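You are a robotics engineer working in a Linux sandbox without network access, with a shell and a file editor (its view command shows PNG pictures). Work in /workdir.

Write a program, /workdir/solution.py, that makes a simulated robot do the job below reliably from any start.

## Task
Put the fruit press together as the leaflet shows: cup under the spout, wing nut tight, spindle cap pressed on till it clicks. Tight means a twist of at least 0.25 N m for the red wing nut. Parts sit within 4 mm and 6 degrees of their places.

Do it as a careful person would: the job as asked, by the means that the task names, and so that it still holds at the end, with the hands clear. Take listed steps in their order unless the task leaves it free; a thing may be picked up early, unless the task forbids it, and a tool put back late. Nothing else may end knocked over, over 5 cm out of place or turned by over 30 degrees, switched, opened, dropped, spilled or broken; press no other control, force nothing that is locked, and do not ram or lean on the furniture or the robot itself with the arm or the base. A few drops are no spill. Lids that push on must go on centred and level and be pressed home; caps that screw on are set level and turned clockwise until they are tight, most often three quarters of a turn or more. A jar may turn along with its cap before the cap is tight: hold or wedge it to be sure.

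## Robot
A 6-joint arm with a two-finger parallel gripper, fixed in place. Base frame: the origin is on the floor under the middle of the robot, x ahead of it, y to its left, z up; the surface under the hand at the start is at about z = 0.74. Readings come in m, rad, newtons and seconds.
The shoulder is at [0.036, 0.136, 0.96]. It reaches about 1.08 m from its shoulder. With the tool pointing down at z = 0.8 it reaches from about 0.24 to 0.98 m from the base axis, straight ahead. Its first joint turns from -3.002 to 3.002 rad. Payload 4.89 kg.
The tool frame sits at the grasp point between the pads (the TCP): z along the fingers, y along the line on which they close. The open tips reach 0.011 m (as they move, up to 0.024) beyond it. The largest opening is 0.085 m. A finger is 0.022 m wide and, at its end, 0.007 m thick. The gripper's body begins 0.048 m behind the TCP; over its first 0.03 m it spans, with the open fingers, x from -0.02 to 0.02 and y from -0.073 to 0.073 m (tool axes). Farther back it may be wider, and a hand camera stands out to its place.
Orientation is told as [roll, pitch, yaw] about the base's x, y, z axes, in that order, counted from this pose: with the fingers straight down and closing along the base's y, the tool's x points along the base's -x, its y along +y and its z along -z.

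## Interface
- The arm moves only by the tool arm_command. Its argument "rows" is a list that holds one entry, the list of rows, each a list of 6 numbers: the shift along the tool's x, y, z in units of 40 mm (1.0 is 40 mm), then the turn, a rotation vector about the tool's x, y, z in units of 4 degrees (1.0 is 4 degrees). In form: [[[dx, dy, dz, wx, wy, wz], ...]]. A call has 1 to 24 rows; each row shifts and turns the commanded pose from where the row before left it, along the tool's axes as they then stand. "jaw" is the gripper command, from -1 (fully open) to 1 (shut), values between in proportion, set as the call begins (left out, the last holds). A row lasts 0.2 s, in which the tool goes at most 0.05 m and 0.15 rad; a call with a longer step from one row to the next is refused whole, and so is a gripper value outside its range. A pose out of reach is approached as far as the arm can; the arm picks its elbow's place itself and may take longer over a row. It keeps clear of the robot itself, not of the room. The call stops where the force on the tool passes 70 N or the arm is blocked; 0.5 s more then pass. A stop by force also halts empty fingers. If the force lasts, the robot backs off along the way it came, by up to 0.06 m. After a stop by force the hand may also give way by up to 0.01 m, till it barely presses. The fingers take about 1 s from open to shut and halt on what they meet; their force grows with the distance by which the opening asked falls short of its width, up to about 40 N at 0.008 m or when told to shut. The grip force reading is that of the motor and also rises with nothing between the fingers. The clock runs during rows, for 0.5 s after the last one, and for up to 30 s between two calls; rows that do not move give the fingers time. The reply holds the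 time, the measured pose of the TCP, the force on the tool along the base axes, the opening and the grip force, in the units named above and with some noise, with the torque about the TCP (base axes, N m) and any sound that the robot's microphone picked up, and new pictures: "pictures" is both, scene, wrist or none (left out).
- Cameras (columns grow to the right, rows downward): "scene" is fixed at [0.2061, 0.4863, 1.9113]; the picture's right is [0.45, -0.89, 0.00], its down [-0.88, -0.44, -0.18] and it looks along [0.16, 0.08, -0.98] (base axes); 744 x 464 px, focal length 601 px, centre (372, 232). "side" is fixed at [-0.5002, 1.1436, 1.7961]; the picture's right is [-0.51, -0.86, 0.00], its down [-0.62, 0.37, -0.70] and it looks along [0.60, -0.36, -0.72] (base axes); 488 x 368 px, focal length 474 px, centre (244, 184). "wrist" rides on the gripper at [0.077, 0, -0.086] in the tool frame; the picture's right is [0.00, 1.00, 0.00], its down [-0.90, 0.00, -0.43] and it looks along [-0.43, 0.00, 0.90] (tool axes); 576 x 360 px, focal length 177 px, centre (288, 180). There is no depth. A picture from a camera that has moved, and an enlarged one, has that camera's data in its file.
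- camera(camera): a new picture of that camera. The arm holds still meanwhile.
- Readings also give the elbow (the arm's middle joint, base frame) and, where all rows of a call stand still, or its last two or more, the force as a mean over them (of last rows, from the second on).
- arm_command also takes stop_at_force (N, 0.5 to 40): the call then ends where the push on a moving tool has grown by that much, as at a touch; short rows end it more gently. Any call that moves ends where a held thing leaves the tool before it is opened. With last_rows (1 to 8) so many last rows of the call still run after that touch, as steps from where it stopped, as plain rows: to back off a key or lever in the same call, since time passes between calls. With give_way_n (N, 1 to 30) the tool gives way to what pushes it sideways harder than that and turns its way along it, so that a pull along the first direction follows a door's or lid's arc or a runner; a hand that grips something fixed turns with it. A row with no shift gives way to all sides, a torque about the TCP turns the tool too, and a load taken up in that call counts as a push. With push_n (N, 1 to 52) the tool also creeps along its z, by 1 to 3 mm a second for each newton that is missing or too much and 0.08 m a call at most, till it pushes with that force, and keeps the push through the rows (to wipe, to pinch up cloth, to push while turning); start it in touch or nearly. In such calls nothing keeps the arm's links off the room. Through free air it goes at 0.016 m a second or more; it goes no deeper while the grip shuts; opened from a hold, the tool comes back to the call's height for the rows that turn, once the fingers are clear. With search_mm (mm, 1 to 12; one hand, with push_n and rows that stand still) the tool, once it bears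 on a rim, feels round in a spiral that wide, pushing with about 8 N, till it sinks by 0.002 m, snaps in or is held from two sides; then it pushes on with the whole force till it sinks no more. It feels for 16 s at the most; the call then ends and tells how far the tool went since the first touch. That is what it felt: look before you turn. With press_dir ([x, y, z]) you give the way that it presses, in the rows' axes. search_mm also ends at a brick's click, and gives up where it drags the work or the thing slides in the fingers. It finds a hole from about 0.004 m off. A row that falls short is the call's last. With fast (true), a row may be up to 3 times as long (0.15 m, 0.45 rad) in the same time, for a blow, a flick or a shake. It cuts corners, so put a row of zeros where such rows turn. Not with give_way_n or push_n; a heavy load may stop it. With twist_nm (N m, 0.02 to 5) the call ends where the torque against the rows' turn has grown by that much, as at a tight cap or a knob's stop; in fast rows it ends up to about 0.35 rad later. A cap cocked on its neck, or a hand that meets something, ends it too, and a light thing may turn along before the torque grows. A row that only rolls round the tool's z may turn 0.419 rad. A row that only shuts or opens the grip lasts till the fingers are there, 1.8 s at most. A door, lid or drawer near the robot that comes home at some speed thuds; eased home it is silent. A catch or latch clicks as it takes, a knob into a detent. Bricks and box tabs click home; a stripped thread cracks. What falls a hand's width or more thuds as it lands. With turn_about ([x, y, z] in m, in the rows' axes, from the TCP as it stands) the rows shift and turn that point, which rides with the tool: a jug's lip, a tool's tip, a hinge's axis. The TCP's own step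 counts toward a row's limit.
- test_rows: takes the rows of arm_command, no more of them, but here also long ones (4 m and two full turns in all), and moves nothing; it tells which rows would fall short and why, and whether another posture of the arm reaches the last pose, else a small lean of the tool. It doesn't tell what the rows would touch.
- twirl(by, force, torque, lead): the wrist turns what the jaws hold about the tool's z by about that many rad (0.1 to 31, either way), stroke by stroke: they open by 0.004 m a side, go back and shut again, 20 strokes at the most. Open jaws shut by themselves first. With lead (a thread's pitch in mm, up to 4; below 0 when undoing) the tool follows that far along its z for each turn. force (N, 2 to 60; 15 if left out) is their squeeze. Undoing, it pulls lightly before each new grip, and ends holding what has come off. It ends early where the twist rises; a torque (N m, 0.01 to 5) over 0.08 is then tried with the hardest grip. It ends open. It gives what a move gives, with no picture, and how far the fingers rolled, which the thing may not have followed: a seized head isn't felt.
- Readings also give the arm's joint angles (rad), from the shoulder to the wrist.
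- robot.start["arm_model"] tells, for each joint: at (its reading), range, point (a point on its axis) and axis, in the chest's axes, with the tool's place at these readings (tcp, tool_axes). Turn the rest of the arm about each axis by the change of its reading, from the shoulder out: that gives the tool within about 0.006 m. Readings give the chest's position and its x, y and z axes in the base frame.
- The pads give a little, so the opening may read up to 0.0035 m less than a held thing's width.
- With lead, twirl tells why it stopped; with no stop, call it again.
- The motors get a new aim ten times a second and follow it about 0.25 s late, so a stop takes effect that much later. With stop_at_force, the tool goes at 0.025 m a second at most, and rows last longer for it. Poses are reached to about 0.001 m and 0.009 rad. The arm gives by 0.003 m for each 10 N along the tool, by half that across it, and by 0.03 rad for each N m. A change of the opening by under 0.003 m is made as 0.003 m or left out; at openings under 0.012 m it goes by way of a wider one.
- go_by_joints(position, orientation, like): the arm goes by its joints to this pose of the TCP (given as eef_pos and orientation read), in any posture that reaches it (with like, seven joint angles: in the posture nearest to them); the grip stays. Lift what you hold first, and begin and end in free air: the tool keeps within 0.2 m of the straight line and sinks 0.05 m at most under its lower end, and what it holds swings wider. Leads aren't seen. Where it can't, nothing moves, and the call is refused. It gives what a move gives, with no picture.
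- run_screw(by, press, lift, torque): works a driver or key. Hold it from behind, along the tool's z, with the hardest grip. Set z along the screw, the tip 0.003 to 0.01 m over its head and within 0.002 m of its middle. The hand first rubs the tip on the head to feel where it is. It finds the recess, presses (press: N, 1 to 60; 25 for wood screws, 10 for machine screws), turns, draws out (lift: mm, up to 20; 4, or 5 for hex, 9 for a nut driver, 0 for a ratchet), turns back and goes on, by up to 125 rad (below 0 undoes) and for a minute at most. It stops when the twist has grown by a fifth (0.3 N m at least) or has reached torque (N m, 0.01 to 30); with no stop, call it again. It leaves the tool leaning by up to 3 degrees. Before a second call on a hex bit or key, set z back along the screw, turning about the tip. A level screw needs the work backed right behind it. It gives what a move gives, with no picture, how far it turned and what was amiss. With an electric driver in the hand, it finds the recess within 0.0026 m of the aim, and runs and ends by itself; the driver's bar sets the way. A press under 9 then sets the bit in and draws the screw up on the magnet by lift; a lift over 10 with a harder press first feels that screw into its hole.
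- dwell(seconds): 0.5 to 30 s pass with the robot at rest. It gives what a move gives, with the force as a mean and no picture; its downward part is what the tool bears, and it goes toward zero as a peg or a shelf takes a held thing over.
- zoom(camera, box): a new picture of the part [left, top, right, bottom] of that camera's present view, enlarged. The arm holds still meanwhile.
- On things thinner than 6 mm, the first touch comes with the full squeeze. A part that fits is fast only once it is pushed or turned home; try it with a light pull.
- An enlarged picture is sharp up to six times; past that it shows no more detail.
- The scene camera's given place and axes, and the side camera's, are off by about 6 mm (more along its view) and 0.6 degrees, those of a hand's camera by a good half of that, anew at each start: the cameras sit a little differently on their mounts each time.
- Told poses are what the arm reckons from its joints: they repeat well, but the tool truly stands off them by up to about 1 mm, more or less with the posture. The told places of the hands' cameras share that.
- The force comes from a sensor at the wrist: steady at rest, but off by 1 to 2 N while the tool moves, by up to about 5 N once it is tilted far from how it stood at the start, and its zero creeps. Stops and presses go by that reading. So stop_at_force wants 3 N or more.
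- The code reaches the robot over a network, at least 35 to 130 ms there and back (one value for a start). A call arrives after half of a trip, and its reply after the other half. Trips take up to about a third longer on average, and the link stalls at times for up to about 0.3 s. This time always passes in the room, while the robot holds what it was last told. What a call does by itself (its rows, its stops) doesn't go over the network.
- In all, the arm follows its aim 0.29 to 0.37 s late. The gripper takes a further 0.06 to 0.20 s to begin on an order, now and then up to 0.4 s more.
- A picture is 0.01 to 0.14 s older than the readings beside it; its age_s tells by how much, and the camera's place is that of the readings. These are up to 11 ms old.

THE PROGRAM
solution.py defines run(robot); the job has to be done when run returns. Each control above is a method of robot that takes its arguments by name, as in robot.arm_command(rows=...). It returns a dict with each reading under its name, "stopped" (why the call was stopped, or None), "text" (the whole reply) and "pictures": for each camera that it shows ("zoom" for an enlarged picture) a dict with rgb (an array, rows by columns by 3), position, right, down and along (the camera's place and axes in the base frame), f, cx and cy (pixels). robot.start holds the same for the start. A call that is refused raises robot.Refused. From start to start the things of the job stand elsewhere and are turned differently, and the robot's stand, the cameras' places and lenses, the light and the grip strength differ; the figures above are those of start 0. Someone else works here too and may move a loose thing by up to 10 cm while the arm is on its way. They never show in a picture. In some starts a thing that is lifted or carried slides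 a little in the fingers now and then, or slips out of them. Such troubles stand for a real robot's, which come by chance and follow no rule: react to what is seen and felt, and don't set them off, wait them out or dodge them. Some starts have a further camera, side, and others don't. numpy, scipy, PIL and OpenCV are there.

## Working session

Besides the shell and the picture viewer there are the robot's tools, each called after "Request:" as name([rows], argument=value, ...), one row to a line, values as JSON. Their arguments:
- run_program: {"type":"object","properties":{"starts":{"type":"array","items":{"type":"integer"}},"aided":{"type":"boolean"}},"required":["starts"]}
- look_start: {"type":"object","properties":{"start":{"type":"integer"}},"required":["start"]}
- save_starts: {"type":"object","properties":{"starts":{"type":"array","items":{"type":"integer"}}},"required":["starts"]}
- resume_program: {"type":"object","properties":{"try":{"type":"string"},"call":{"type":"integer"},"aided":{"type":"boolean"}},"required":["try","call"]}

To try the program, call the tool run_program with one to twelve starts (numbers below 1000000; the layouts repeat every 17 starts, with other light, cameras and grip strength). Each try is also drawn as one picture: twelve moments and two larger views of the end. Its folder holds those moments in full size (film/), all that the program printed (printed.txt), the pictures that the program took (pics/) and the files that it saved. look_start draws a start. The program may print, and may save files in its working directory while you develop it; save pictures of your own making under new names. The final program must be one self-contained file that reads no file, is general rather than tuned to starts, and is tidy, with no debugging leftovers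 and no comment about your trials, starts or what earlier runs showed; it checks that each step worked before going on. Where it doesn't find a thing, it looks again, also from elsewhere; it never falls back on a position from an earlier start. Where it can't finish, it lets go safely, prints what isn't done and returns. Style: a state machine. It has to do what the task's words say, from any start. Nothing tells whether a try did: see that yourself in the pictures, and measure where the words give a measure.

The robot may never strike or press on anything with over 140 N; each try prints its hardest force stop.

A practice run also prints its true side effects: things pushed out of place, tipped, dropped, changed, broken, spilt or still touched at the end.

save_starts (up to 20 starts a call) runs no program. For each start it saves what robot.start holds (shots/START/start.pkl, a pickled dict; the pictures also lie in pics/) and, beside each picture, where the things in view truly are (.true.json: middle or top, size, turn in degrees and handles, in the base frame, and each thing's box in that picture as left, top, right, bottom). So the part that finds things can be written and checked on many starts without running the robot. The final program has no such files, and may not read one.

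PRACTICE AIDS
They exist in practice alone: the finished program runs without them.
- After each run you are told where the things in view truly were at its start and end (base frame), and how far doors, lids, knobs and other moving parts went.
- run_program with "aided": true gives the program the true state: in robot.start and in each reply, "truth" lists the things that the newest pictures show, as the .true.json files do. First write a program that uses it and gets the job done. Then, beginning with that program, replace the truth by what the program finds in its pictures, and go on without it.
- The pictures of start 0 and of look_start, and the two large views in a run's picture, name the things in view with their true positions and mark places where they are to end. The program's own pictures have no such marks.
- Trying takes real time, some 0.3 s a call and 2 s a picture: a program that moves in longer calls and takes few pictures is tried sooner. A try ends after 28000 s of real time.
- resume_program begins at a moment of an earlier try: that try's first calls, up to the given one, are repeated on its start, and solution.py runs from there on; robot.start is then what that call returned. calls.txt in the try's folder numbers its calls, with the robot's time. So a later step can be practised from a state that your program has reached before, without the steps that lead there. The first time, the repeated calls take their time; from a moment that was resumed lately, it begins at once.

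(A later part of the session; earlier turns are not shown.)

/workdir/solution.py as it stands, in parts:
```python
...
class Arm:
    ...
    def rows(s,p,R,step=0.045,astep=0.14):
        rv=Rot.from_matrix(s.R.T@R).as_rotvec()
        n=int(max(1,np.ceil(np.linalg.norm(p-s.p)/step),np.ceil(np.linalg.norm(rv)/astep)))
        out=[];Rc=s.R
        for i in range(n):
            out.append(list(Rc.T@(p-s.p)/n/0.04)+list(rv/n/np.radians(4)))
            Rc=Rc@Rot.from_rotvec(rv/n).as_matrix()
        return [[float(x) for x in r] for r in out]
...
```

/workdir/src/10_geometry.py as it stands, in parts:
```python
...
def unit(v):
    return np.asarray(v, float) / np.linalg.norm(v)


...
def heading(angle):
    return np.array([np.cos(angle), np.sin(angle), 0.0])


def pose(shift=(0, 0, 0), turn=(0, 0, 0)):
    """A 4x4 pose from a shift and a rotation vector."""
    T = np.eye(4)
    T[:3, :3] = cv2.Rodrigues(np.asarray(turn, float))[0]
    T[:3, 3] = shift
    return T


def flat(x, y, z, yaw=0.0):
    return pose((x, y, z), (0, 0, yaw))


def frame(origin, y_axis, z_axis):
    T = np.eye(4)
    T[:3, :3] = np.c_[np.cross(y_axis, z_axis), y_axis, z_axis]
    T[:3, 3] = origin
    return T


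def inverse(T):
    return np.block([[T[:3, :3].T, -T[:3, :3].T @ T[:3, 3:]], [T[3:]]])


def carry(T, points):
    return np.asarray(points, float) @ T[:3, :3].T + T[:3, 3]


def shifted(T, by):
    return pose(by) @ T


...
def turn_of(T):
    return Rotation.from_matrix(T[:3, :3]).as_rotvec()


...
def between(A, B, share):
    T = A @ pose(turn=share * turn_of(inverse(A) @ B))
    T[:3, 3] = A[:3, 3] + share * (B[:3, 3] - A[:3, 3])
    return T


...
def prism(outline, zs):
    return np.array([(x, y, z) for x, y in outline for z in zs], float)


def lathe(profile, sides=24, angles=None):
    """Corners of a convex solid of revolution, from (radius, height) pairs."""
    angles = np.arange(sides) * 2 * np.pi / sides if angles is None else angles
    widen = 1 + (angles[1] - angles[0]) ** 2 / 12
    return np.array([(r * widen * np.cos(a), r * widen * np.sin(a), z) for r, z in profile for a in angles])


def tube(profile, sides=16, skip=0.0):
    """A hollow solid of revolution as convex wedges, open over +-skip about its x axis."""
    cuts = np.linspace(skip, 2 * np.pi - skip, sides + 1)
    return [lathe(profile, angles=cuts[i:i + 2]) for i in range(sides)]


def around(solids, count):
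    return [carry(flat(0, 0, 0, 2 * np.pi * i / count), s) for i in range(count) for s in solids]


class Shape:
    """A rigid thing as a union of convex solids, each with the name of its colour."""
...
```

```bash
cd /workdir && cat > dev/build.sh <<'E'
#!/bin/bash
# usage: dev/build.sh [extra dev files...]  -> solution.py (and dev/lib.py without the extras)
cd /workdir
python3 - "$@" <<'P'
import sys,glob
parts=[open(f).read().strip('\n') for f in sorted(glob.glob('src/*.py'))]
lib='\n\n\n'.join(parts)+'\n'
open('dev/lib.py','w').write(lib)
open('solution.py','w').write(lib+''.join('\n\n'+open(f).read() for f in sys.argv[1:]))
P
python3 -m py_compile solution.py
E
chmod +x dev/build.sh
cat > src/20_models.py <<'E'
# ---------------------------------------------------------------- the parts
# Each part is drawn standing on z = 0. The stand's origin lies under the spindle and its x axis points at the cup.

TABLE = 740.0
PAN_FLOOR, THREAD_TOP, SPINDLE_TOP = 84.0, 198.0, 211.0
STAVE_CIRCLE = 62.0

# A way to take a part: where the pads' lowest point lies, the line on which they close, the way the
# fingers point, the part's width there and the opening with which the hand comes.
Pinch = namedtuple('Pinch', 'tip across down width opening')


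class Kind:
    """A sort of part: its shape, in how many turns about z it looks the same (0: in all), and its pinches."""

    def __init__(self, name, shape, turns, pinches=()):
        self.name, self.shape, self.turns, self.pinches = name, shape, turns, list(pinches)


def all_round(pinch, count):
    turns = [flat(0, 0, 0, 2 * np.pi * i / count) for i in range(count)]
    return [Pinch(*(carry(T, v) for v in pinch[:3]), *pinch[3:]) for T in turns]


def stand_shape():
    ring = tube([(27.5, 14), (30.5, 14), (32.2, 19), (29.2, 19)], 24)
    posts = [box((84, 95), (15.1 * s, 20 * s), (80, 97)) for s in (-1, 1)]
    return Shape(oak=[box((-76, 160), (-72, 72), (0, 14))] + [s + 124 * X for s in ring],
                 red=[lathe([(56, 74), (56, 80)], 40), lathe([(46, 14), (46, 19), (42, 22)], 32),
                      lathe([(20, 22), (20, 74)]), box((40, 95), (-20, 20), (74, 80))] + posts,
                 steel=[lathe([(7.2, 80), (7.2, THREAD_TOP)]),
                        lathe([(6, THREAD_TOP), (6, SPINDLE_TOP - 1.5), (4.5, SPINDLE_TOP)])])


def pan_shape():
    wall = tube([(73.1, 0), (75.6, 0), (81.3, 22), (78.3, 22)], 30, skip=0.165)
    floor = tube([(8.5, 0), (73, 0), (73, 4), (8.5, 4)], 10)
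    boss = tube([(8.5, 4), (12, 4), (12, 16), (8.5, 16)], 16)
    ribs = around([box((-2, 2), (10, 48), (4, 10))], 2)
    spout = [box((74, 118), (11 * s, 14 * s), (0, 20)) for s in (-1, 1)] + [box((68, 118), (-11, 11), (0, 4))]
    return Shape(white=wall + floor + boss + ribs + spout)


def cage_shape():
    def band(profile):
        return [(r, side * r * np.tan(np.pi / 10), z) for r, z in profile for side in (-1, 1)]

    def hoop(low, top):
        side = np.array([(57, 14.75, low), (67, 14.75, low), (57, 14.75, top - 5), (67, 14.75, top - 5),
                         (55.8, 15.95, top), (68.2, 15.95, top)])
        return [band([(55, low), (57, low), (57, top - 5), (55.8, top), (55, top)]),
                band([(69, low), (67, low), (67, top - 5), (68.2, top), (69, top)]),
                np.vstack([side, carry(flat(0, 0, 0, np.pi / 5), side * (1, -1, 1))])]

    rod = lathe([(1.8, 14), (1.8, 54)], 8) + 65.7 * heading(np.pi / 10)
    return Shape(iron=around(hoop(0, 14) + hoop(54, 66) + [rod], 10))


def board_shape():
    def arc(first, last, count):
        return [53.3 * heading(a)[:2] for a in np.linspace(first, last, count)]

    notch, end = np.arcsin(13 / 53.3), np.arccos(2.5 / 53.3)
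    wing = prism([(2.5, 13)] + arc(notch, end, 9), (0, 14))
    middle = prism([(13, 13), (13, -13)] + arc(-notch, notch, 4), (0, 14))
    ridges = [box((18, 38), ys, (36, 42)) for ys in ((-35, -32), (-8, 8), (32, 35))]
    return Shape(oak=[wing, wing * (1, -1, 1), middle, box((18, 38), (-35, 35), (14, 36))] + ridges)


def nut_shape():
    wing = [(x, side * (7 - (x - 14) * 0.07), z) for side in (-1, 1)
            for x, z in ((14, 2.5), (46, 10), (46, 24), (40, 26), (14, 19))]
    return Shape(red=tube([(8, 0), (16, 0), (16, 20), (8, 20)], 24) + around([wing], 2))


def leaflet_shape():
    sheet = box((-2, 0), (-210, 210), (0, 297))
    return Shape(white=[carry(pose((0, 0, 5), (0, -np.pi / 6, 0)), sheet)])


def rim_pinches():
    lean = np.radians(14.3)
    rim = Pinch(np.array([75.9, 0, 6.5]), heading(0) * np.cos(lean) - Z * np.sin(lean),
                -heading(0) * np.sin(lean) - Z * np.cos(lean), 2.7, 22)
    return all_round(rim, 24)[2:-1]


STAND = Kind('stand', stand_shape(), 1)
LEAFLET = Kind('leaflet', leaflet_shape(), 1)
RACK = Kind('rack', Shape(walnut=[box((-117, 117), (-41.5, 41.5), (0, 28))]), 2)
RACK_SLOTS = [flat(45 * i, 24 * j, 8) for j in (-1, 1) for i in range(-2, 3)]
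CUP = Kind('cup', Shape(blue=tube([(22.5, 0), (25, 0), (28, 52), (25.5, 52)], 24) + [lathe([(24, 0), (24, 3)])]), 0,
           all_round(Pinch(30 * Z, Y, -Z, 55, 76), 12)[:6])
PAN = Kind('pan', pan_shape(), 1, rim_pinches())
CAGE = Kind('cage', cage_shape(), 10, all_round(Pinch(np.array([62, 0, 54.5]), X, -Z, 14, 32), 10))
STAVE = Kind('stave', Shape(pine=[box((-14, 14), (-4.5, 4.5), (0, 88))]), 2, [Pinch(70 * Z, Y, -Z, 9, 24)])
BOARD = Kind('board', board_shape(), 1, [Pinch(np.array([28, 0, 36.8]), Y, -Z, 16, 31),
                                         Pinch(np.array([28, 0, 22]), X, -Z, 20, 42)])
BLOCK = Kind('block', Shape(walnut=[box((-38, 38), (-10, 10), (0, 38))]), 2,
             [Pinch(np.array([x, 0, 25]), Y, -Z, 20, 38) for x in (-23, 0, 23)] + [Pinch(15 * Z, X, -Z, 76, 85)])
PLATE = Kind('plate', Shape(black=tube([(8.7, 0), (38, 0), (38, 6), (8.7, 6)], 24)
                            + tube([(8.7, 6), (15, 6), (15, 22), (8.7, 22)], 24)), 0,
             all_round(Pinch(8.5 * Z, Y, -Z, 30, 50), 12)[:6])
NUT = Kind('wing nut', nut_shape(), 2, [Pinch(4 * Z, Y, -Z, 32, 52)])
CAP = Kind('cap', Shape(black=[lathe([(11, 0), (11, 12), (8, 15)])]), 0,
           all_round(Pinch(3 * Z, Y, -Z, 22, 42), 12)[:6])
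E
cat > src/30_robot_model.py <<'E'
# ---------------------------------------------------------------- the robot's build

SHOULDER = np.array([60.0, 0.0, 960.0])
UPPER_ARM, FOREARM, SIDE_OFFSET, WRIST_LINK, TOOL_LENGTH = 425.0, 392.0, 134.0, 100.0, 242.0
REACH = 808.0
ROLL_RANGE = 2.95
FULL_OPENING = 85.3
CAMERA_MOUNT = pose((76.7, 0, -86.0), (0, -np.arcsin(0.4303), 0)) @ flat(0, 0, 0, np.pi / 2)

Posture = namedtuple('Posture', 'swing stretch roll joints')


def posture(tool):
    """The arm for a tool pose: first joint, distance from shoulder to wrist, last joint, and where the joints lie."""
    wrist = tool[:3, 3] - TOOL_LENGTH * tool[:3, 2] - SHOULDER
    swing = np.arctan2(wrist[1], wrist[0]) - np.arcsin(SIDE_OFFSET / max(np.hypot(*wrist[:2]), SIDE_OFFSET))
    side = heading(swing + np.pi / 2)
    back = unit(np.cross(side, tool[:3, 2]))
    knuckle = wrist + WRIST_LINK * back
    end = knuckle - SIDE_OFFSET * side
    stretch = np.linalg.norm(end)
    along = min((UPPER_ARM ** 2 - FOREARM ** 2 + stretch ** 2) / (2 * stretch), UPPER_ARM)
    elbow = (along * end + np.sqrt(UPPER_ARM ** 2 - along ** 2) * np.cross(end, side)) / stretch
    roll = -np.arctan2(np.cross(tool[:3, 0], back) @ tool[:3, 2], tool[:3, 0] @ back)
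    return Posture(swing, stretch, roll, SHOULDER + np.array([wrist + 90 * tool[:3, 2], wrist, knuckle, end, elbow]))


def reachable(tool):
    arm = posture(tool)
    return 300 < arm.stretch < REACH and abs(arm.roll) < ROLL_RANGE and tool[2, 2] < -0.4


def drawn_in(tool):
    """The pose, moved toward the robot as far as it takes to reach it."""
    for _ in range(100):
        arm = posture(tool)
        if arm.stretch < REACH:
            break
        tool = shifted(tool, -4 * heading(arm.swing))
    return tool


def fingertip(opening):
    """How far the fingers' ends lie beyond the TCP."""
    return np.sqrt(57.5 ** 2 - (37 - (FULL_OPENING - opening) / 2) ** 2) - 33


@functools.lru_cache(maxsize=None)
def hand_shape(opening):
    half, tip = opening / 2, fingertip(opening)

    def link(first, last, radius, depths):
        return [(side * depth, y + radius * np.cos(a), z + radius * np.sin(a)) for side in (-1, 1)
                for (y, z), depth in zip((first, last), depths) for a in (np.arange(8) + 0.5) * np.pi / 4]

    pad = [(side * x, y, z) for side in (-1, 1) for y in (half, half + 6.6)
           for x, z in ((11, tip - 37.5), (11, tip - 2.5), (8.5, tip))]
    joint, pin = (half + 8.3, tip - 44.5), (half + 26, tip - 50.5)
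    finger = [pad, box((-7.3, 7.3), (half + 6.6, half + 13.8), (tip - 38, tip - 6)), link(joint, pin, 6, (7.5, 7.5)),
              link(joint, (13.2, -77.5), 6, (13.5, 20)), link(pin, (61, tip - 94 - opening / 15), 6, (13, 13))]
    body = [np.vstack([box((-12, 12), (-22, 22), (-49,)), box((-24, 24), (-42, 42), (-83, -100))]),
            lathe([(38, -95), (38, -150)], 12), box((-54, -32), (-17, 17), (-121, -82))]
    stalk = [box((30, 95), (-13, 13), (-125, -88))]
    return Shape(black=around(finger, 2) + body, camera=stalk)
E
cat > src/00_head.py <<'E'
"""Assembles the fruit press as its leaflet shows. Lengths are in mm, angles in rad, poses are 4x4 matrices."""
import functools
import itertools
from collections import namedtuple

import cv2
import numpy as np
from scipy.spatial import ConvexHull
from scipy.spatial.distance import cdist
from scipy.spatial.transform import Rotation
E
cat > dev/survey0.py <<'E'
import pickle
def tool_of(r):
    T=np.eye(4); T[:3,:3]=Rotation.from_euler('xyz',r['orientation']).as_matrix()@np.diag([-1.,1,-1]); T[:3,3]=np.array(r['eef_pos'])*1e3; return T
def go(robot,A,B):
    d,a=gap(A,B); n=int(max(1,np.ceil(d/110),np.ceil(a/.3))); rows=[]; P=A
    for i in range(n):
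        Q=between(A,B,(i+1)/n); D=inverse(P)@Q; rows.append([float(x) for x in np.r_[D[:3,3]/40,turn_of(D)/np.radians(4)]]); P=Q
    return robot.arm_command(rows=[rows+[[0.]*6]*2],fast=True)
def run(robot):
    c=robot.start['pictures']['scene']; p=np.array(c['position']); a=np.array(c['along']); h=p+a*(0.74-p[2])/a[2]; mid=np.arctan2(h[1],h[0])
    r=robot.start; S=[]
    for k in (-1,0,1):
        az=mid+k*0.45; u=heading(az); t=0.2
        T=drawn_in(frame(u*660+Z*1170,np.cross(Z,u),-Z*np.cos(t)-u*np.sin(t)))
        r=go(robot,tool_of(r),T)
        z=robot.zoom(camera='wrist',box=[108,50,468,275]); S.append(dict(name='survey',cam='wrist',pic=z['pictures']['zoom'],T=T,read=tool_of(r)))
    pickle.dump(S,open('shots.pkl','wb'))
E
dev/build.sh dev/survey0.py && cd dev && python3 -c "
from lib import *
print(CAMERA_MOUNT.round(3))
for k in (STAND,CUP,PAN,CAGE,BOARD,PLATE,NUT): print(k.name,len(k.shape.solids),len(k.shape.edge_ends))
print(posture(frame((517.4,216.6,1015.1),Y,-Z)))
"
```

```text
[[  0.     -0.903  -0.43   76.7  ]
 [  1.      0.      0.      0.   ]
 [  0.     -0.43    0.903 -86.   ]
 [  0.      0.      0.      1.   ]]
stand 33 880
cup 25 360
pan 61 732
cage 70 1280
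board 7 126
plate 48 576
wing nut 26 318
Posture(swing=np.float64(0.17429254441100228), stretch=np.float64(488.7090311043919), roll=np.float64(0.1742925444110023), joints=array([[ 517.4       ,  216.6       , 1167.1       ],
       [ 517.4       ,  216.6       , 1257.1       ],
       [ 418.91505338,  199.25885562, 1257.1       ],
       [ 442.15218684,   67.28902714, 1257.1       ],
       [  77.0980892 ,    3.01061679, 1384.64525375]]))
```

Request:
run_program(starts=[0,1,2,3,4,5,6,7,8], aided=true)

```text
start 0: the program ran to its end; ended at 6 s after 6 calls; force stops 0; side effects: none; picture: runs/007_start0/film.png
truly, at the start (base frame, m): press stand middle [0.318, 0.685, 0.845], turned 45.0 degrees; blue juice cup middle [0.327, 0.474, 0.766], turned -43.0 degrees; white juice pan middle [0.189, 0.947, 0.751], turned -48.0 degrees; hoop cage middle [0.019, 0.813, 0.773], turned 111.0 degrees; stave middle [0.574, 0.613, 0.792], turned -65.0 degrees; stave middle [0.593, 0.572, 0.792], turned -65.0 degrees; stave middle [0.612, 0.532, 0.792], turned -65.0 degrees; stave middle [0.631, 0.491, 0.792], turned -65.0 degrees; stave middle [0.65, 0.45, 0.792], turned -65.0 degrees; stave middle [0.617, 0.634, 0.792], turned -65.0 degrees; stave middle [0.636, 0.593, 0.792], turned -65.0 degrees; stave middle [0.655, 0.552, 0.792], turned -65.0 degrees; stave middle [0.674, 0.511, 0.792], turned -65.0 degrees; stave middle [0.693, 0.471, 0.792], turned -65.0 degrees; half-round pressing board middle [0.423, 0.458, 0.761], turned 40.0 degrees; pressing block middle [0.676, 0.231, 0.759], turned 55.0 degrees
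truly, at the end (base frame, m): press stand middle [0.318, 0.685, 0.845], turned 45.0 degrees; blue juice cup middle [0.327, 0.474, 0.766], turned -43.0 degrees; white juice pan middle [0.189, 0.947, 0.751], turned -48.0 degrees; hoop cage middle [0.019, 0.813, 0.773], turned 111.0 degrees; stave middle [0.574, 0.613, 0.792], turned -65.0 degrees; stave middle [0.593, 0.572, 0.792], turned -65.0 degrees; stave middle [0.612, 0.532, 0.792], turned -65.0 degrees; stave middle [0.631, 0.491, 0.792], turned -65.0 degrees; stave middle [0.65, 0.45, 0.792], turned -65.0 degrees; stave middle [0.617, 0.634, 0.792], turned -65.0 degrees; stave middle [0.636, 0.593, 0.792], turned -65.0 degrees; stave middle [0.655, 0.552, 0.792], turned -65.0 degrees; stave middle [0.674, 0.511, 0.792], turned -65.0 degrees; stave middle [0.693, 0.471, 0.792], turned -65.0 degrees; half-round pressing board middle [0.423, 0.458, 0.761], turned 40.0 degrees; pressing block middle [0.676, 0.231, 0.759], turned 55.0 degrees

start 1: the program ran to its end; ended at 5 s after 6 calls; force stops 0; side effects: none; picture: runs/007_start1/film.png
truly, at the start (base frame, m): press stand middle [0.364, 0.713, 0.845], turned 142.0 degrees; blue juice cup middle [0.391, 0.452, 0.766], turned -176.0 degrees; white juice pan middle [0.181, 0.973, 0.751], turned -166.0 degrees; hoop cage middle [-0.041, 0.833, 0.773], turned 71.0 degrees; stave middle [0.546, 0.634, 0.792], turned -54.0 degrees; stave middle [0.572, 0.597, 0.792], turned -54.0 degrees; stave middle [0.599, 0.561, 0.792], turned -54.0 degrees; stave middle [0.625, 0.524, 0.792], turned -54.0 degrees; stave middle [0.651, 0.487, 0.792], turned -54.0 degrees; stave middle [0.585, 0.662, 0.792], turned -54.0 degrees; stave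 middle [0.612, 0.625, 0.792], turned -54.0 degrees; stave middle [0.638, 0.589, 0.792], turned -54.0 degrees; stave middle [0.664, 0.552, 0.792], turned -54.0 degrees; stave middle [0.69, 0.515, 0.792], turned -54.0 degrees; half-round pressing board middle [0.486, 0.499, 0.761], turned -40.0 degrees; pressing block middle [0.477, 0.318, 0.759], turned -127.0 degrees
truly, at the end (base frame, m): press stand middle [0.364, 0.713, 0.845], turned 142.0 degrees; blue juice cup middle [0.391, 0.452, 0.766], turned -176.0 degrees; white juice pan middle [0.181, 0.973, 0.751], turned -166.0 degrees; hoop cage middle [-0.041, 0.833, 0.773], turned 71.0 degrees; stave middle [0.546, 0.634, 0.792], turned -54.0 degrees; stave middle [0.572, 0.597, 0.792], turned -54.0 degrees; stave middle [0.599, 0.561, 0.792], turned -54.0 degrees; stave middle [0.625, 0.524, 0.792], turned -54.0 degrees; stave middle [0.651, 0.487, 0.792], turned -54.0 degrees; stave middle [0.585, 0.662, 0.792], turned -54.0 degrees; stave middle [0.612, 0.625, 0.792], turned -54.0 degrees; stave middle [0.638, 0.589, 0.792], turned -54.0 degrees; stave middle [0.664, 0.552, 0.792], turned -54.0 degrees; stave middle [0.69, 0.515, 0.792], turned -54.0 degrees; half-round pressing board middle [0.486, 0.499, 0.761], turned -40.0 degrees; pressing block middle [0.477, 0.318, 0.759], turned -127.0 degrees

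start 2: the program ran to its end; ended at 5 s after 6 calls; force stops 0; side effects: none; picture: runs/007_start2/film.png
truly, at the start (base frame, m): press stand middle [0.422, 0.617, 0.845], turned 45.0 degrees; blue juice cup middle [0.344, 0.511, 0.766], turned 158.0 degrees; white juice pan middle [0.332, 0.842, 0.751], turned 140.0 degrees; hoop cage middle [0.046, 0.807, 0.773], turned -77.0 degrees; stave middle [0.619, 0.531, 0.792], turned -51.0 degrees; stave middle [0.648, 0.496, 0.792], turned -51.0 degrees; stave middle [0.676, 0.462, 0.792], turned -51.0 degrees; stave middle [0.705, 0.427, 0.792], turned -51.0 degrees; stave middle [0.733, 0.392, 0.792], turned -51.0 degrees; stave middle [0.657, 0.562, 0.792], turned -51.0 degrees; stave middle [0.685, 0.527, 0.792], turned -51.0 degrees; stave middle [0.714, 0.492, 0.792], turned -51.0 degrees; stave middle [0.742, 0.457, 0.792], turned -51.0 degrees; stave middle [0.77, 0.422, 0.792], turned -51.0 degrees; half-round pressing board middle [0.602, 0.41, 0.761], turned -49.0 degrees; pressing block middle [0.582, 0.277, 0.759], turned 37.0 degrees
truly, at the end (base frame, m): press stand middle [0.422, 0.617, 0.845], turned 45.0 degrees; blue juice cup middle [0.344, 0.511, 0.766], turned 158.0 degrees; white juice pan middle [0.332, 0.842, 0.751], turned 140.0 degrees; hoop cage middle [0.046, 0.807, 0.773], turned -77.0 degrees; stave middle [0.619, 0.531, 0.792], turned -51.0 degrees; stave middle [0.648, 0.496, 0.792], turned -51.0 degrees; stave middle [0.676, 0.462, 0.792], turned -51.0 degrees; stave middle [0.705, 0.427, 0.792], turned -51.0 degrees; stave middle [0.733, 0.392, 0.792], turned -51.0 degrees; stave middle [0.657, 0.562, 0.792], turned -51.0 degrees; stave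 middle [0.685, 0.527, 0.792], turned -51.0 degrees; stave middle [0.714, 0.492, 0.792], turned -51.0 degrees; stave middle [0.742, 0.457, 0.792], turned -51.0 degrees; stave middle [0.77, 0.422, 0.792], turned -51.0 degrees; half-round pressing board middle [0.602, 0.41, 0.761], turned -49.0 degrees; pressing block middle [0.582, 0.277, 0.759], turned 37.0 degrees

start 3: the program ran to its end; ended at 6 s after 6 calls; force stops 0; side effects: none; picture: runs/007_start3/film.png
truly, at the start (base frame, m): press stand middle [0.502, 0.671, 0.845], turned -86.0 degrees; blue juice cup middle [0.464, 0.444, 0.766], turned -51.0 degrees; white juice pan middle [0.29, 0.938, 0.751], turned -40.0 degrees; hoop cage middle [0.222, 0.714, 0.773], turned 138.0 degrees; stave middle [0.679, 0.58, 0.792], turned -47.0 degrees; stave middle [0.709, 0.547, 0.792], turned -47.0 degrees; stave middle [0.74, 0.514, 0.792], turned -47.0 degrees; stave middle [0.77, 0.481, 0.792], turned -47.0 degrees; stave middle [0.801, 0.448, 0.792], turned -47.0 degrees; stave middle [0.714, 0.612, 0.792], turned -47.0 degrees; stave middle [0.745, 0.579, 0.792], turned -47.0 degrees; stave middle [0.775, 0.546, 0.792], turned -47.0 degrees; stave middle [0.806, 0.513, 0.792], turned -47.0 degrees; stave middle [0.836, 0.48, 0.792], turned -47.0 degrees; half-round pressing board middle [0.623, 0.481, 0.761], turned -60.0 degrees; pressing block middle [0.671, 0.185, 0.759], turned -117.0 degrees
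truly, at the end (base frame, m): press stand middle [0.502, 0.671, 0.845], turned -86.0 degrees; blue juice cup middle [0.464, 0.444, 0.766], turned -51.0 degrees; white juice pan middle [0.29, 0.938, 0.751], turned -40.0 degrees; hoop cage middle [0.222, 0.714, 0.773], turned 138.0 degrees; stave middle [0.679, 0.58, 0.792], turned -47.0 degrees; stave middle [0.709, 0.547, 0.792], turned -47.0 degrees; stave middle [0.74, 0.514, 0.792], turned -47.0 degrees; stave middle [0.77, 0.481, 0.792], turned -47.0 degrees; stave middle [0.801, 0.448, 0.792], turned -47.0 degrees; stave middle [0.714, 0.612, 0.792], turned -47.0 degrees; stave middle [0.745, 0.579, 0.792], turned -47.0 degrees; stave middle [0.775, 0.546, 0.792], turned -47.0 degrees; stave middle [0.806, 0.513, 0.792], turned -47.0 degrees; stave middle [0.836, 0.48, 0.792], turned -47.0 degrees; half-round pressing board middle [0.623, 0.481, 0.761], turned -60.0 degrees; pressing block middle [0.671, 0.185, 0.759], turned -117.0 degrees

start 4: the program ran to its end; ended at 6 s after 6 calls; force stops 0; side effects: none; picture: runs/007_start4/film.png
truly, at the start (base frame, m): press stand middle [0.364, 0.528, 0.845], turned -43.0 degrees; blue juice cup middle [0.489, 0.326, 0.766], turned -140.0 degrees; white juice pan middle [0.257, 0.902, 0.751], turned 133.0 degrees; hoop cage middle [0.197, 0.665, 0.773], turned 26.0 degrees; stave middle [0.673, 0.527, 0.792], turned -51.0 degrees; stave middle [0.702, 0.492, 0.792], turned -51.0 degrees; stave middle [0.73, 0.457, 0.792], turned -51.0 degrees; stave middle [0.758, 0.422, 0.792], turned -51.0 degrees; stave middle [0.787, 0.387, 0.792], turned -51.0 degrees; stave middle [0.71, 0.557, 0.792], turned -51.0 degrees; stave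 middle [0.739, 0.522, 0.792], turned -51.0 degrees; stave middle [0.767, 0.487, 0.792], turned -51.0 degrees; stave middle [0.796, 0.453, 0.792], turned -51.0 degrees; stave middle [0.824, 0.418, 0.792], turned -51.0 degrees; half-round pressing board middle [0.598, 0.397, 0.761], turned -46.0 degrees; pressing block middle [0.692, 0.325, 0.759], turned -10.0 degrees
truly, at the end (base frame, m): press stand middle [0.364, 0.528, 0.845], turned -43.0 degrees; blue juice cup middle [0.489, 0.326, 0.766], turned -140.0 degrees; white juice pan middle [0.257, 0.902, 0.751], turned 133.0 degrees; hoop cage middle [0.197, 0.665, 0.773], turned 26.0 degrees; stave middle [0.673, 0.527, 0.792], turned -51.0 degrees; stave middle [0.702, 0.492, 0.792], turned -51.0 degrees; stave middle [0.73, 0.457, 0.792], turned -51.0 degrees; stave middle [0.758, 0.422, 0.792], turned -51.0 degrees; stave middle [0.787, 0.387, 0.792], turned -51.0 degrees; stave middle [0.71, 0.557, 0.792], turned -51.0 degrees; stave middle [0.739, 0.522, 0.792], turned -51.0 degrees; stave middle [0.767, 0.487, 0.792], turned -51.0 degrees; stave middle [0.796, 0.453, 0.792], turned -51.0 degrees; stave middle [0.824, 0.418, 0.792], turned -51.0 degrees; half-round pressing board middle [0.598, 0.397, 0.761], turned -46.0 degrees; pressing block middle [0.692, 0.325, 0.759], turned -10.0 degrees

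start 5: the program ran to its end; ended at 6 s after 6 calls; force stops 0; side effects: none; picture: runs/007_start5/film.png
truly, at the start (base frame, m): press stand middle [0.44, 0.716, 0.845], turned 146.0 degrees; blue juice cup middle [0.623, 0.34, 0.766], turned -85.0 degrees; white juice pan middle [0.341, 0.971, 0.751], turned -126.0 degrees; hoop cage middle [0.17, 0.84, 0.773], turned 74.0 degrees; stave middle [0.68, 0.595, 0.792], turned -45.0 degrees; stave middle [0.711, 0.563, 0.792], turned -45.0 degrees; stave middle [0.743, 0.531, 0.792], turned -45.0 degrees; stave middle [0.775, 0.499, 0.792], turned -45.0 degrees; stave middle [0.807, 0.467, 0.792], turned -45.0 degrees; stave middle [0.713, 0.629, 0.792], turned -45.0 degrees; stave middle [0.745, 0.597, 0.792], turned -45.0 degrees; stave middle [0.777, 0.565, 0.792], turned -45.0 degrees; stave middle [0.809, 0.533, 0.792], turned -45.0 degrees; stave middle [0.841, 0.501, 0.792], turned -45.0 degrees; half-round pressing board middle [0.858, 0.355, 0.761], turned 27.0 degrees; pressing block middle [0.877, 0.607, 0.759], turned -121.0 degrees
truly, at the end (base frame, m): press stand middle [0.44, 0.716, 0.845], turned 146.0 degrees; blue juice cup middle [0.623, 0.34, 0.766], turned -85.0 degrees; white juice pan middle [0.341, 0.971, 0.751], turned -126.0 degrees; hoop cage middle [0.17, 0.84, 0.773], turned 74.0 degrees; stave middle [0.68, 0.595, 0.792], turned -45.0 degrees; stave middle [0.711, 0.563, 0.792], turned -45.0 degrees; stave middle [0.743, 0.531, 0.792], turned -45.0 degrees; stave middle [0.775, 0.499, 0.792], turned -45.0 degrees; stave middle [0.807, 0.467, 0.792], turned -45.0 degrees; stave middle [0.713, 0.629, 0.792], turned -45.0 degrees; stave middle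 [0.745, 0.597, 0.792], turned -45.0 degrees; stave middle [0.777, 0.565, 0.792], turned -45.0 degrees; stave middle [0.809, 0.533, 0.792], turned -45.0 degrees; stave middle [0.841, 0.501, 0.792], turned -45.0 degrees; half-round pressing board middle [0.858, 0.355, 0.761], turned 27.0 degrees; pressing block middle [0.877, 0.607, 0.759], turned -121.0 degrees

start 6: the program ran to its end; ended at 6 s after 6 calls; force stops 0; side effects: none; picture: runs/007_start6/film.png
truly, at the start (base frame, m): press stand middle [0.476, 0.637, 0.845], turned 37.0 degrees; blue juice cup middle [0.397, 0.392, 0.766], turned -179.0 degrees; white juice pan middle [0.149, 0.958, 0.751], turned -165.0 degrees; hoop cage middle [0.053, 0.752, 0.773], turned -138.0 degrees; stave middle [0.561, 0.465, 0.792], turned -41.0 degrees; stave middle [0.595, 0.435, 0.792], turned -41.0 degrees; stave middle [0.629, 0.406, 0.792], turned -41.0 degrees; stave middle [0.662, 0.376, 0.792], turned -41.0 degrees; stave middle [0.696, 0.346, 0.792], turned -41.0 degrees; stave middle [0.593, 0.501, 0.792], turned -41.0 degrees; stave middle [0.627, 0.471, 0.792], turned -41.0 degrees; stave middle [0.66, 0.442, 0.792], turned -41.0 degrees; stave middle [0.694, 0.412, 0.792], turned -41.0 degrees; stave middle [0.728, 0.382, 0.792], turned -41.0 degrees; half-round pressing board middle [0.72, 0.487, 0.761], turned 128.0 degrees; pressing block middle [0.809, 0.339, 0.759], turned -56.0 degrees
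truly, at the end (base frame, m): press stand middle [0.476, 0.637, 0.845], turned 37.0 degrees; blue juice cup middle [0.397, 0.392, 0.766], turned -179.0 degrees; white juice pan middle [0.149, 0.958, 0.751], turned -165.0 degrees; hoop cage middle [0.053, 0.752, 0.773], turned -138.0 degrees; stave middle [0.561, 0.465, 0.792], turned -41.0 degrees; stave middle [0.595, 0.435, 0.792], turned -41.0 degrees; stave middle [0.629, 0.406, 0.792], turned -41.0 degrees; stave middle [0.662, 0.376, 0.792], turned -41.0 degrees; stave middle [0.696, 0.346, 0.792], turned -41.0 degrees; stave middle [0.593, 0.501, 0.792], turned -41.0 degrees; stave middle [0.627, 0.471, 0.792], turned -41.0 degrees; stave middle [0.66, 0.442, 0.792], turned -41.0 degrees; stave middle [0.694, 0.412, 0.792], turned -41.0 degrees; stave middle [0.728, 0.382, 0.792], turned -41.0 degrees; half-round pressing board middle [0.72, 0.487, 0.761], turned 128.0 degrees; pressing block middle [0.809, 0.339, 0.759], turned -56.0 degrees

start 7: the program ran to its end; ended at 6 s after 6 calls; force stops 0; side effects: none; picture: runs/007_start7/film.png
truly, at the start (base frame, m): press stand middle [0.412, 0.598, 0.845], turned 47.0 degrees; blue juice cup middle [0.468, 0.38, 0.766], turned 11.0 degrees; white juice pan middle [0.266, 0.949, 0.751], turned -154.0 degrees; hoop cage middle [0.137, 0.731, 0.773], turned -40.0 degrees; stave middle [0.68, 0.474, 0.792], turned -45.0 degrees; stave middle [0.712, 0.443, 0.792], turned -45.0 degrees; stave middle [0.744, 0.411, 0.792], turned -45.0 degrees; stave middle [0.776, 0.379, 0.792], turned -45.0 degrees; stave middle [0.808, 0.348, 0.792], turned -45.0 degrees; stave middle [0.714, 0.508, 0.792], turned -45.0 degrees; stave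 middle [0.746, 0.477, 0.792], turned -45.0 degrees; stave middle [0.778, 0.445, 0.792], turned -45.0 degrees; stave middle [0.81, 0.413, 0.792], turned -45.0 degrees; stave middle [0.842, 0.382, 0.792], turned -45.0 degrees; half-round pressing board middle [0.854, 0.493, 0.761], turned 109.0 degrees; pressing block middle [0.691, 0.127, 0.759], turned 36.0 degrees
truly, at the end (base frame, m): press stand middle [0.412, 0.598, 0.845], turned 47.0 degrees; blue juice cup middle [0.468, 0.38, 0.766], turned 11.0 degrees; white juice pan middle [0.266, 0.949, 0.751], turned -154.0 degrees; hoop cage middle [0.137, 0.731, 0.773], turned -40.0 degrees; stave middle [0.68, 0.474, 0.792], turned -45.0 degrees; stave middle [0.712, 0.443, 0.792], turned -45.0 degrees; stave middle [0.744, 0.411, 0.792], turned -45.0 degrees; stave middle [0.776, 0.379, 0.792], turned -45.0 degrees; stave middle [0.808, 0.348, 0.792], turned -45.0 degrees; stave middle [0.714, 0.508, 0.792], turned -45.0 degrees; stave middle [0.746, 0.477, 0.792], turned -45.0 degrees; stave middle [0.778, 0.445, 0.792], turned -45.0 degrees; stave middle [0.81, 0.413, 0.792], turned -45.0 degrees; stave middle [0.842, 0.382, 0.792], turned -45.0 degrees; half-round pressing board middle [0.854, 0.493, 0.761], turned 109.0 degrees; pressing block middle [0.691, 0.127, 0.759], turned 36.0 degrees

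start 8: the program ran to its end; ended at 5 s after 6 calls; force stops 0; side effects: none; picture: runs/007_start8/film.png
truly, at the start (base frame, m): press stand middle [0.432, 0.704, 0.845], turned -49.0 degrees; blue juice cup middle [0.436, 0.456, 0.766], turned -169.0 degrees; white juice pan middle [0.104, 0.958, 0.751], turned -22.0 degrees; hoop cage middle [0.177, 0.713, 0.773], turned -44.0 degrees; stave middle [0.565, 0.653, 0.792], turned -65.0 degrees; stave middle [0.583, 0.612, 0.792], turned -65.0 degrees; stave middle [0.602, 0.572, 0.792], turned -65.0 degrees; stave middle [0.621, 0.531, 0.792], turned -65.0 degrees; stave middle [0.64, 0.49, 0.792], turned -65.0 degrees; stave middle [0.608, 0.673, 0.792], turned -65.0 degrees; stave middle [0.627, 0.632, 0.792], turned -65.0 degrees; stave middle [0.646, 0.592, 0.792], turned -65.0 degrees; stave middle [0.664, 0.551, 0.792], turned -65.0 degrees; stave middle [0.683, 0.51, 0.792], turned -65.0 degrees; half-round pressing board middle [0.518, 0.506, 0.761], turned -49.0 degrees; pressing block middle [0.779, 0.287, 0.759], turned -171.0 degrees
truly, at the end (base frame, m): press stand middle [0.432, 0.704, 0.845], turned -49.0 degrees; blue juice cup middle [0.436, 0.456, 0.766], turned -169.0 degrees; white juice pan middle [0.104, 0.958, 0.751], turned -22.0 degrees; hoop cage middle [0.177, 0.713, 0.773], turned -44.0 degrees; stave middle [0.565, 0.653, 0.792], turned -65.0 degrees; stave middle [0.583, 0.612, 0.792], turned -65.0 degrees; stave middle [0.602, 0.572, 0.792], turned -65.0 degrees; stave middle [0.621, 0.531, 0.792], turned -65.0 degrees; stave middle [0.64, 0.49, 0.792], turned -65.0 degrees; stave middle [0.608, 0.673, 0.792], turned -65.0 degrees; stave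 middle [0.627, 0.632, 0.792], turned -65.0 degrees; stave middle [0.646, 0.592, 0.792], turned -65.0 degrees; stave middle [0.664, 0.551, 0.792], turned -65.0 degrees; stave middle [0.683, 0.51, 0.792], turned -65.0 degrees; half-round pressing board middle [0.518, 0.506, 0.761], turned -49.0 degrees; pressing block middle [0.779, 0.287, 0.759], turned -171.0 degrees
```

```bash
cd /workdir && python3 - <<'E'
import pickle,cv2,numpy as np
rows=[]
for n in (0,3,5,6):
    S=pickle.load(open(f'runs/007_start{n}/shots.pkl','rb'))
    rows.append(np.hstack([s['pic']['rgb'][:,:,::-1] for s in S])); print([ (round(s['pic']['f']),np.round(s['pic']['position'],2)) for s in S])
cv2.imwrite('pics/m1.png',np.vstack(rows))
E
```

```text
[(284, array([0.52, 0.3 , 1.27])), (284, array([0.34, 0.5 , 1.27])), (284, array([0.09, 0.6 , 1.27]))]
[(284, array([0.54, 0.27, 1.27])), (284, array([0.37, 0.48, 1.27])), (284, array([0.13, 0.59, 1.27]))]
[(284, array([0.54, 0.26, 1.27])), (284, array([0.38, 0.47, 1.27])), (284, array([0.13, 0.59, 1.27]))]
[(284, array([0.56, 0.22, 1.27])), (284, array([0.41, 0.44, 1.27])), (284, array([0.18, 0.57, 1.27]))]
```

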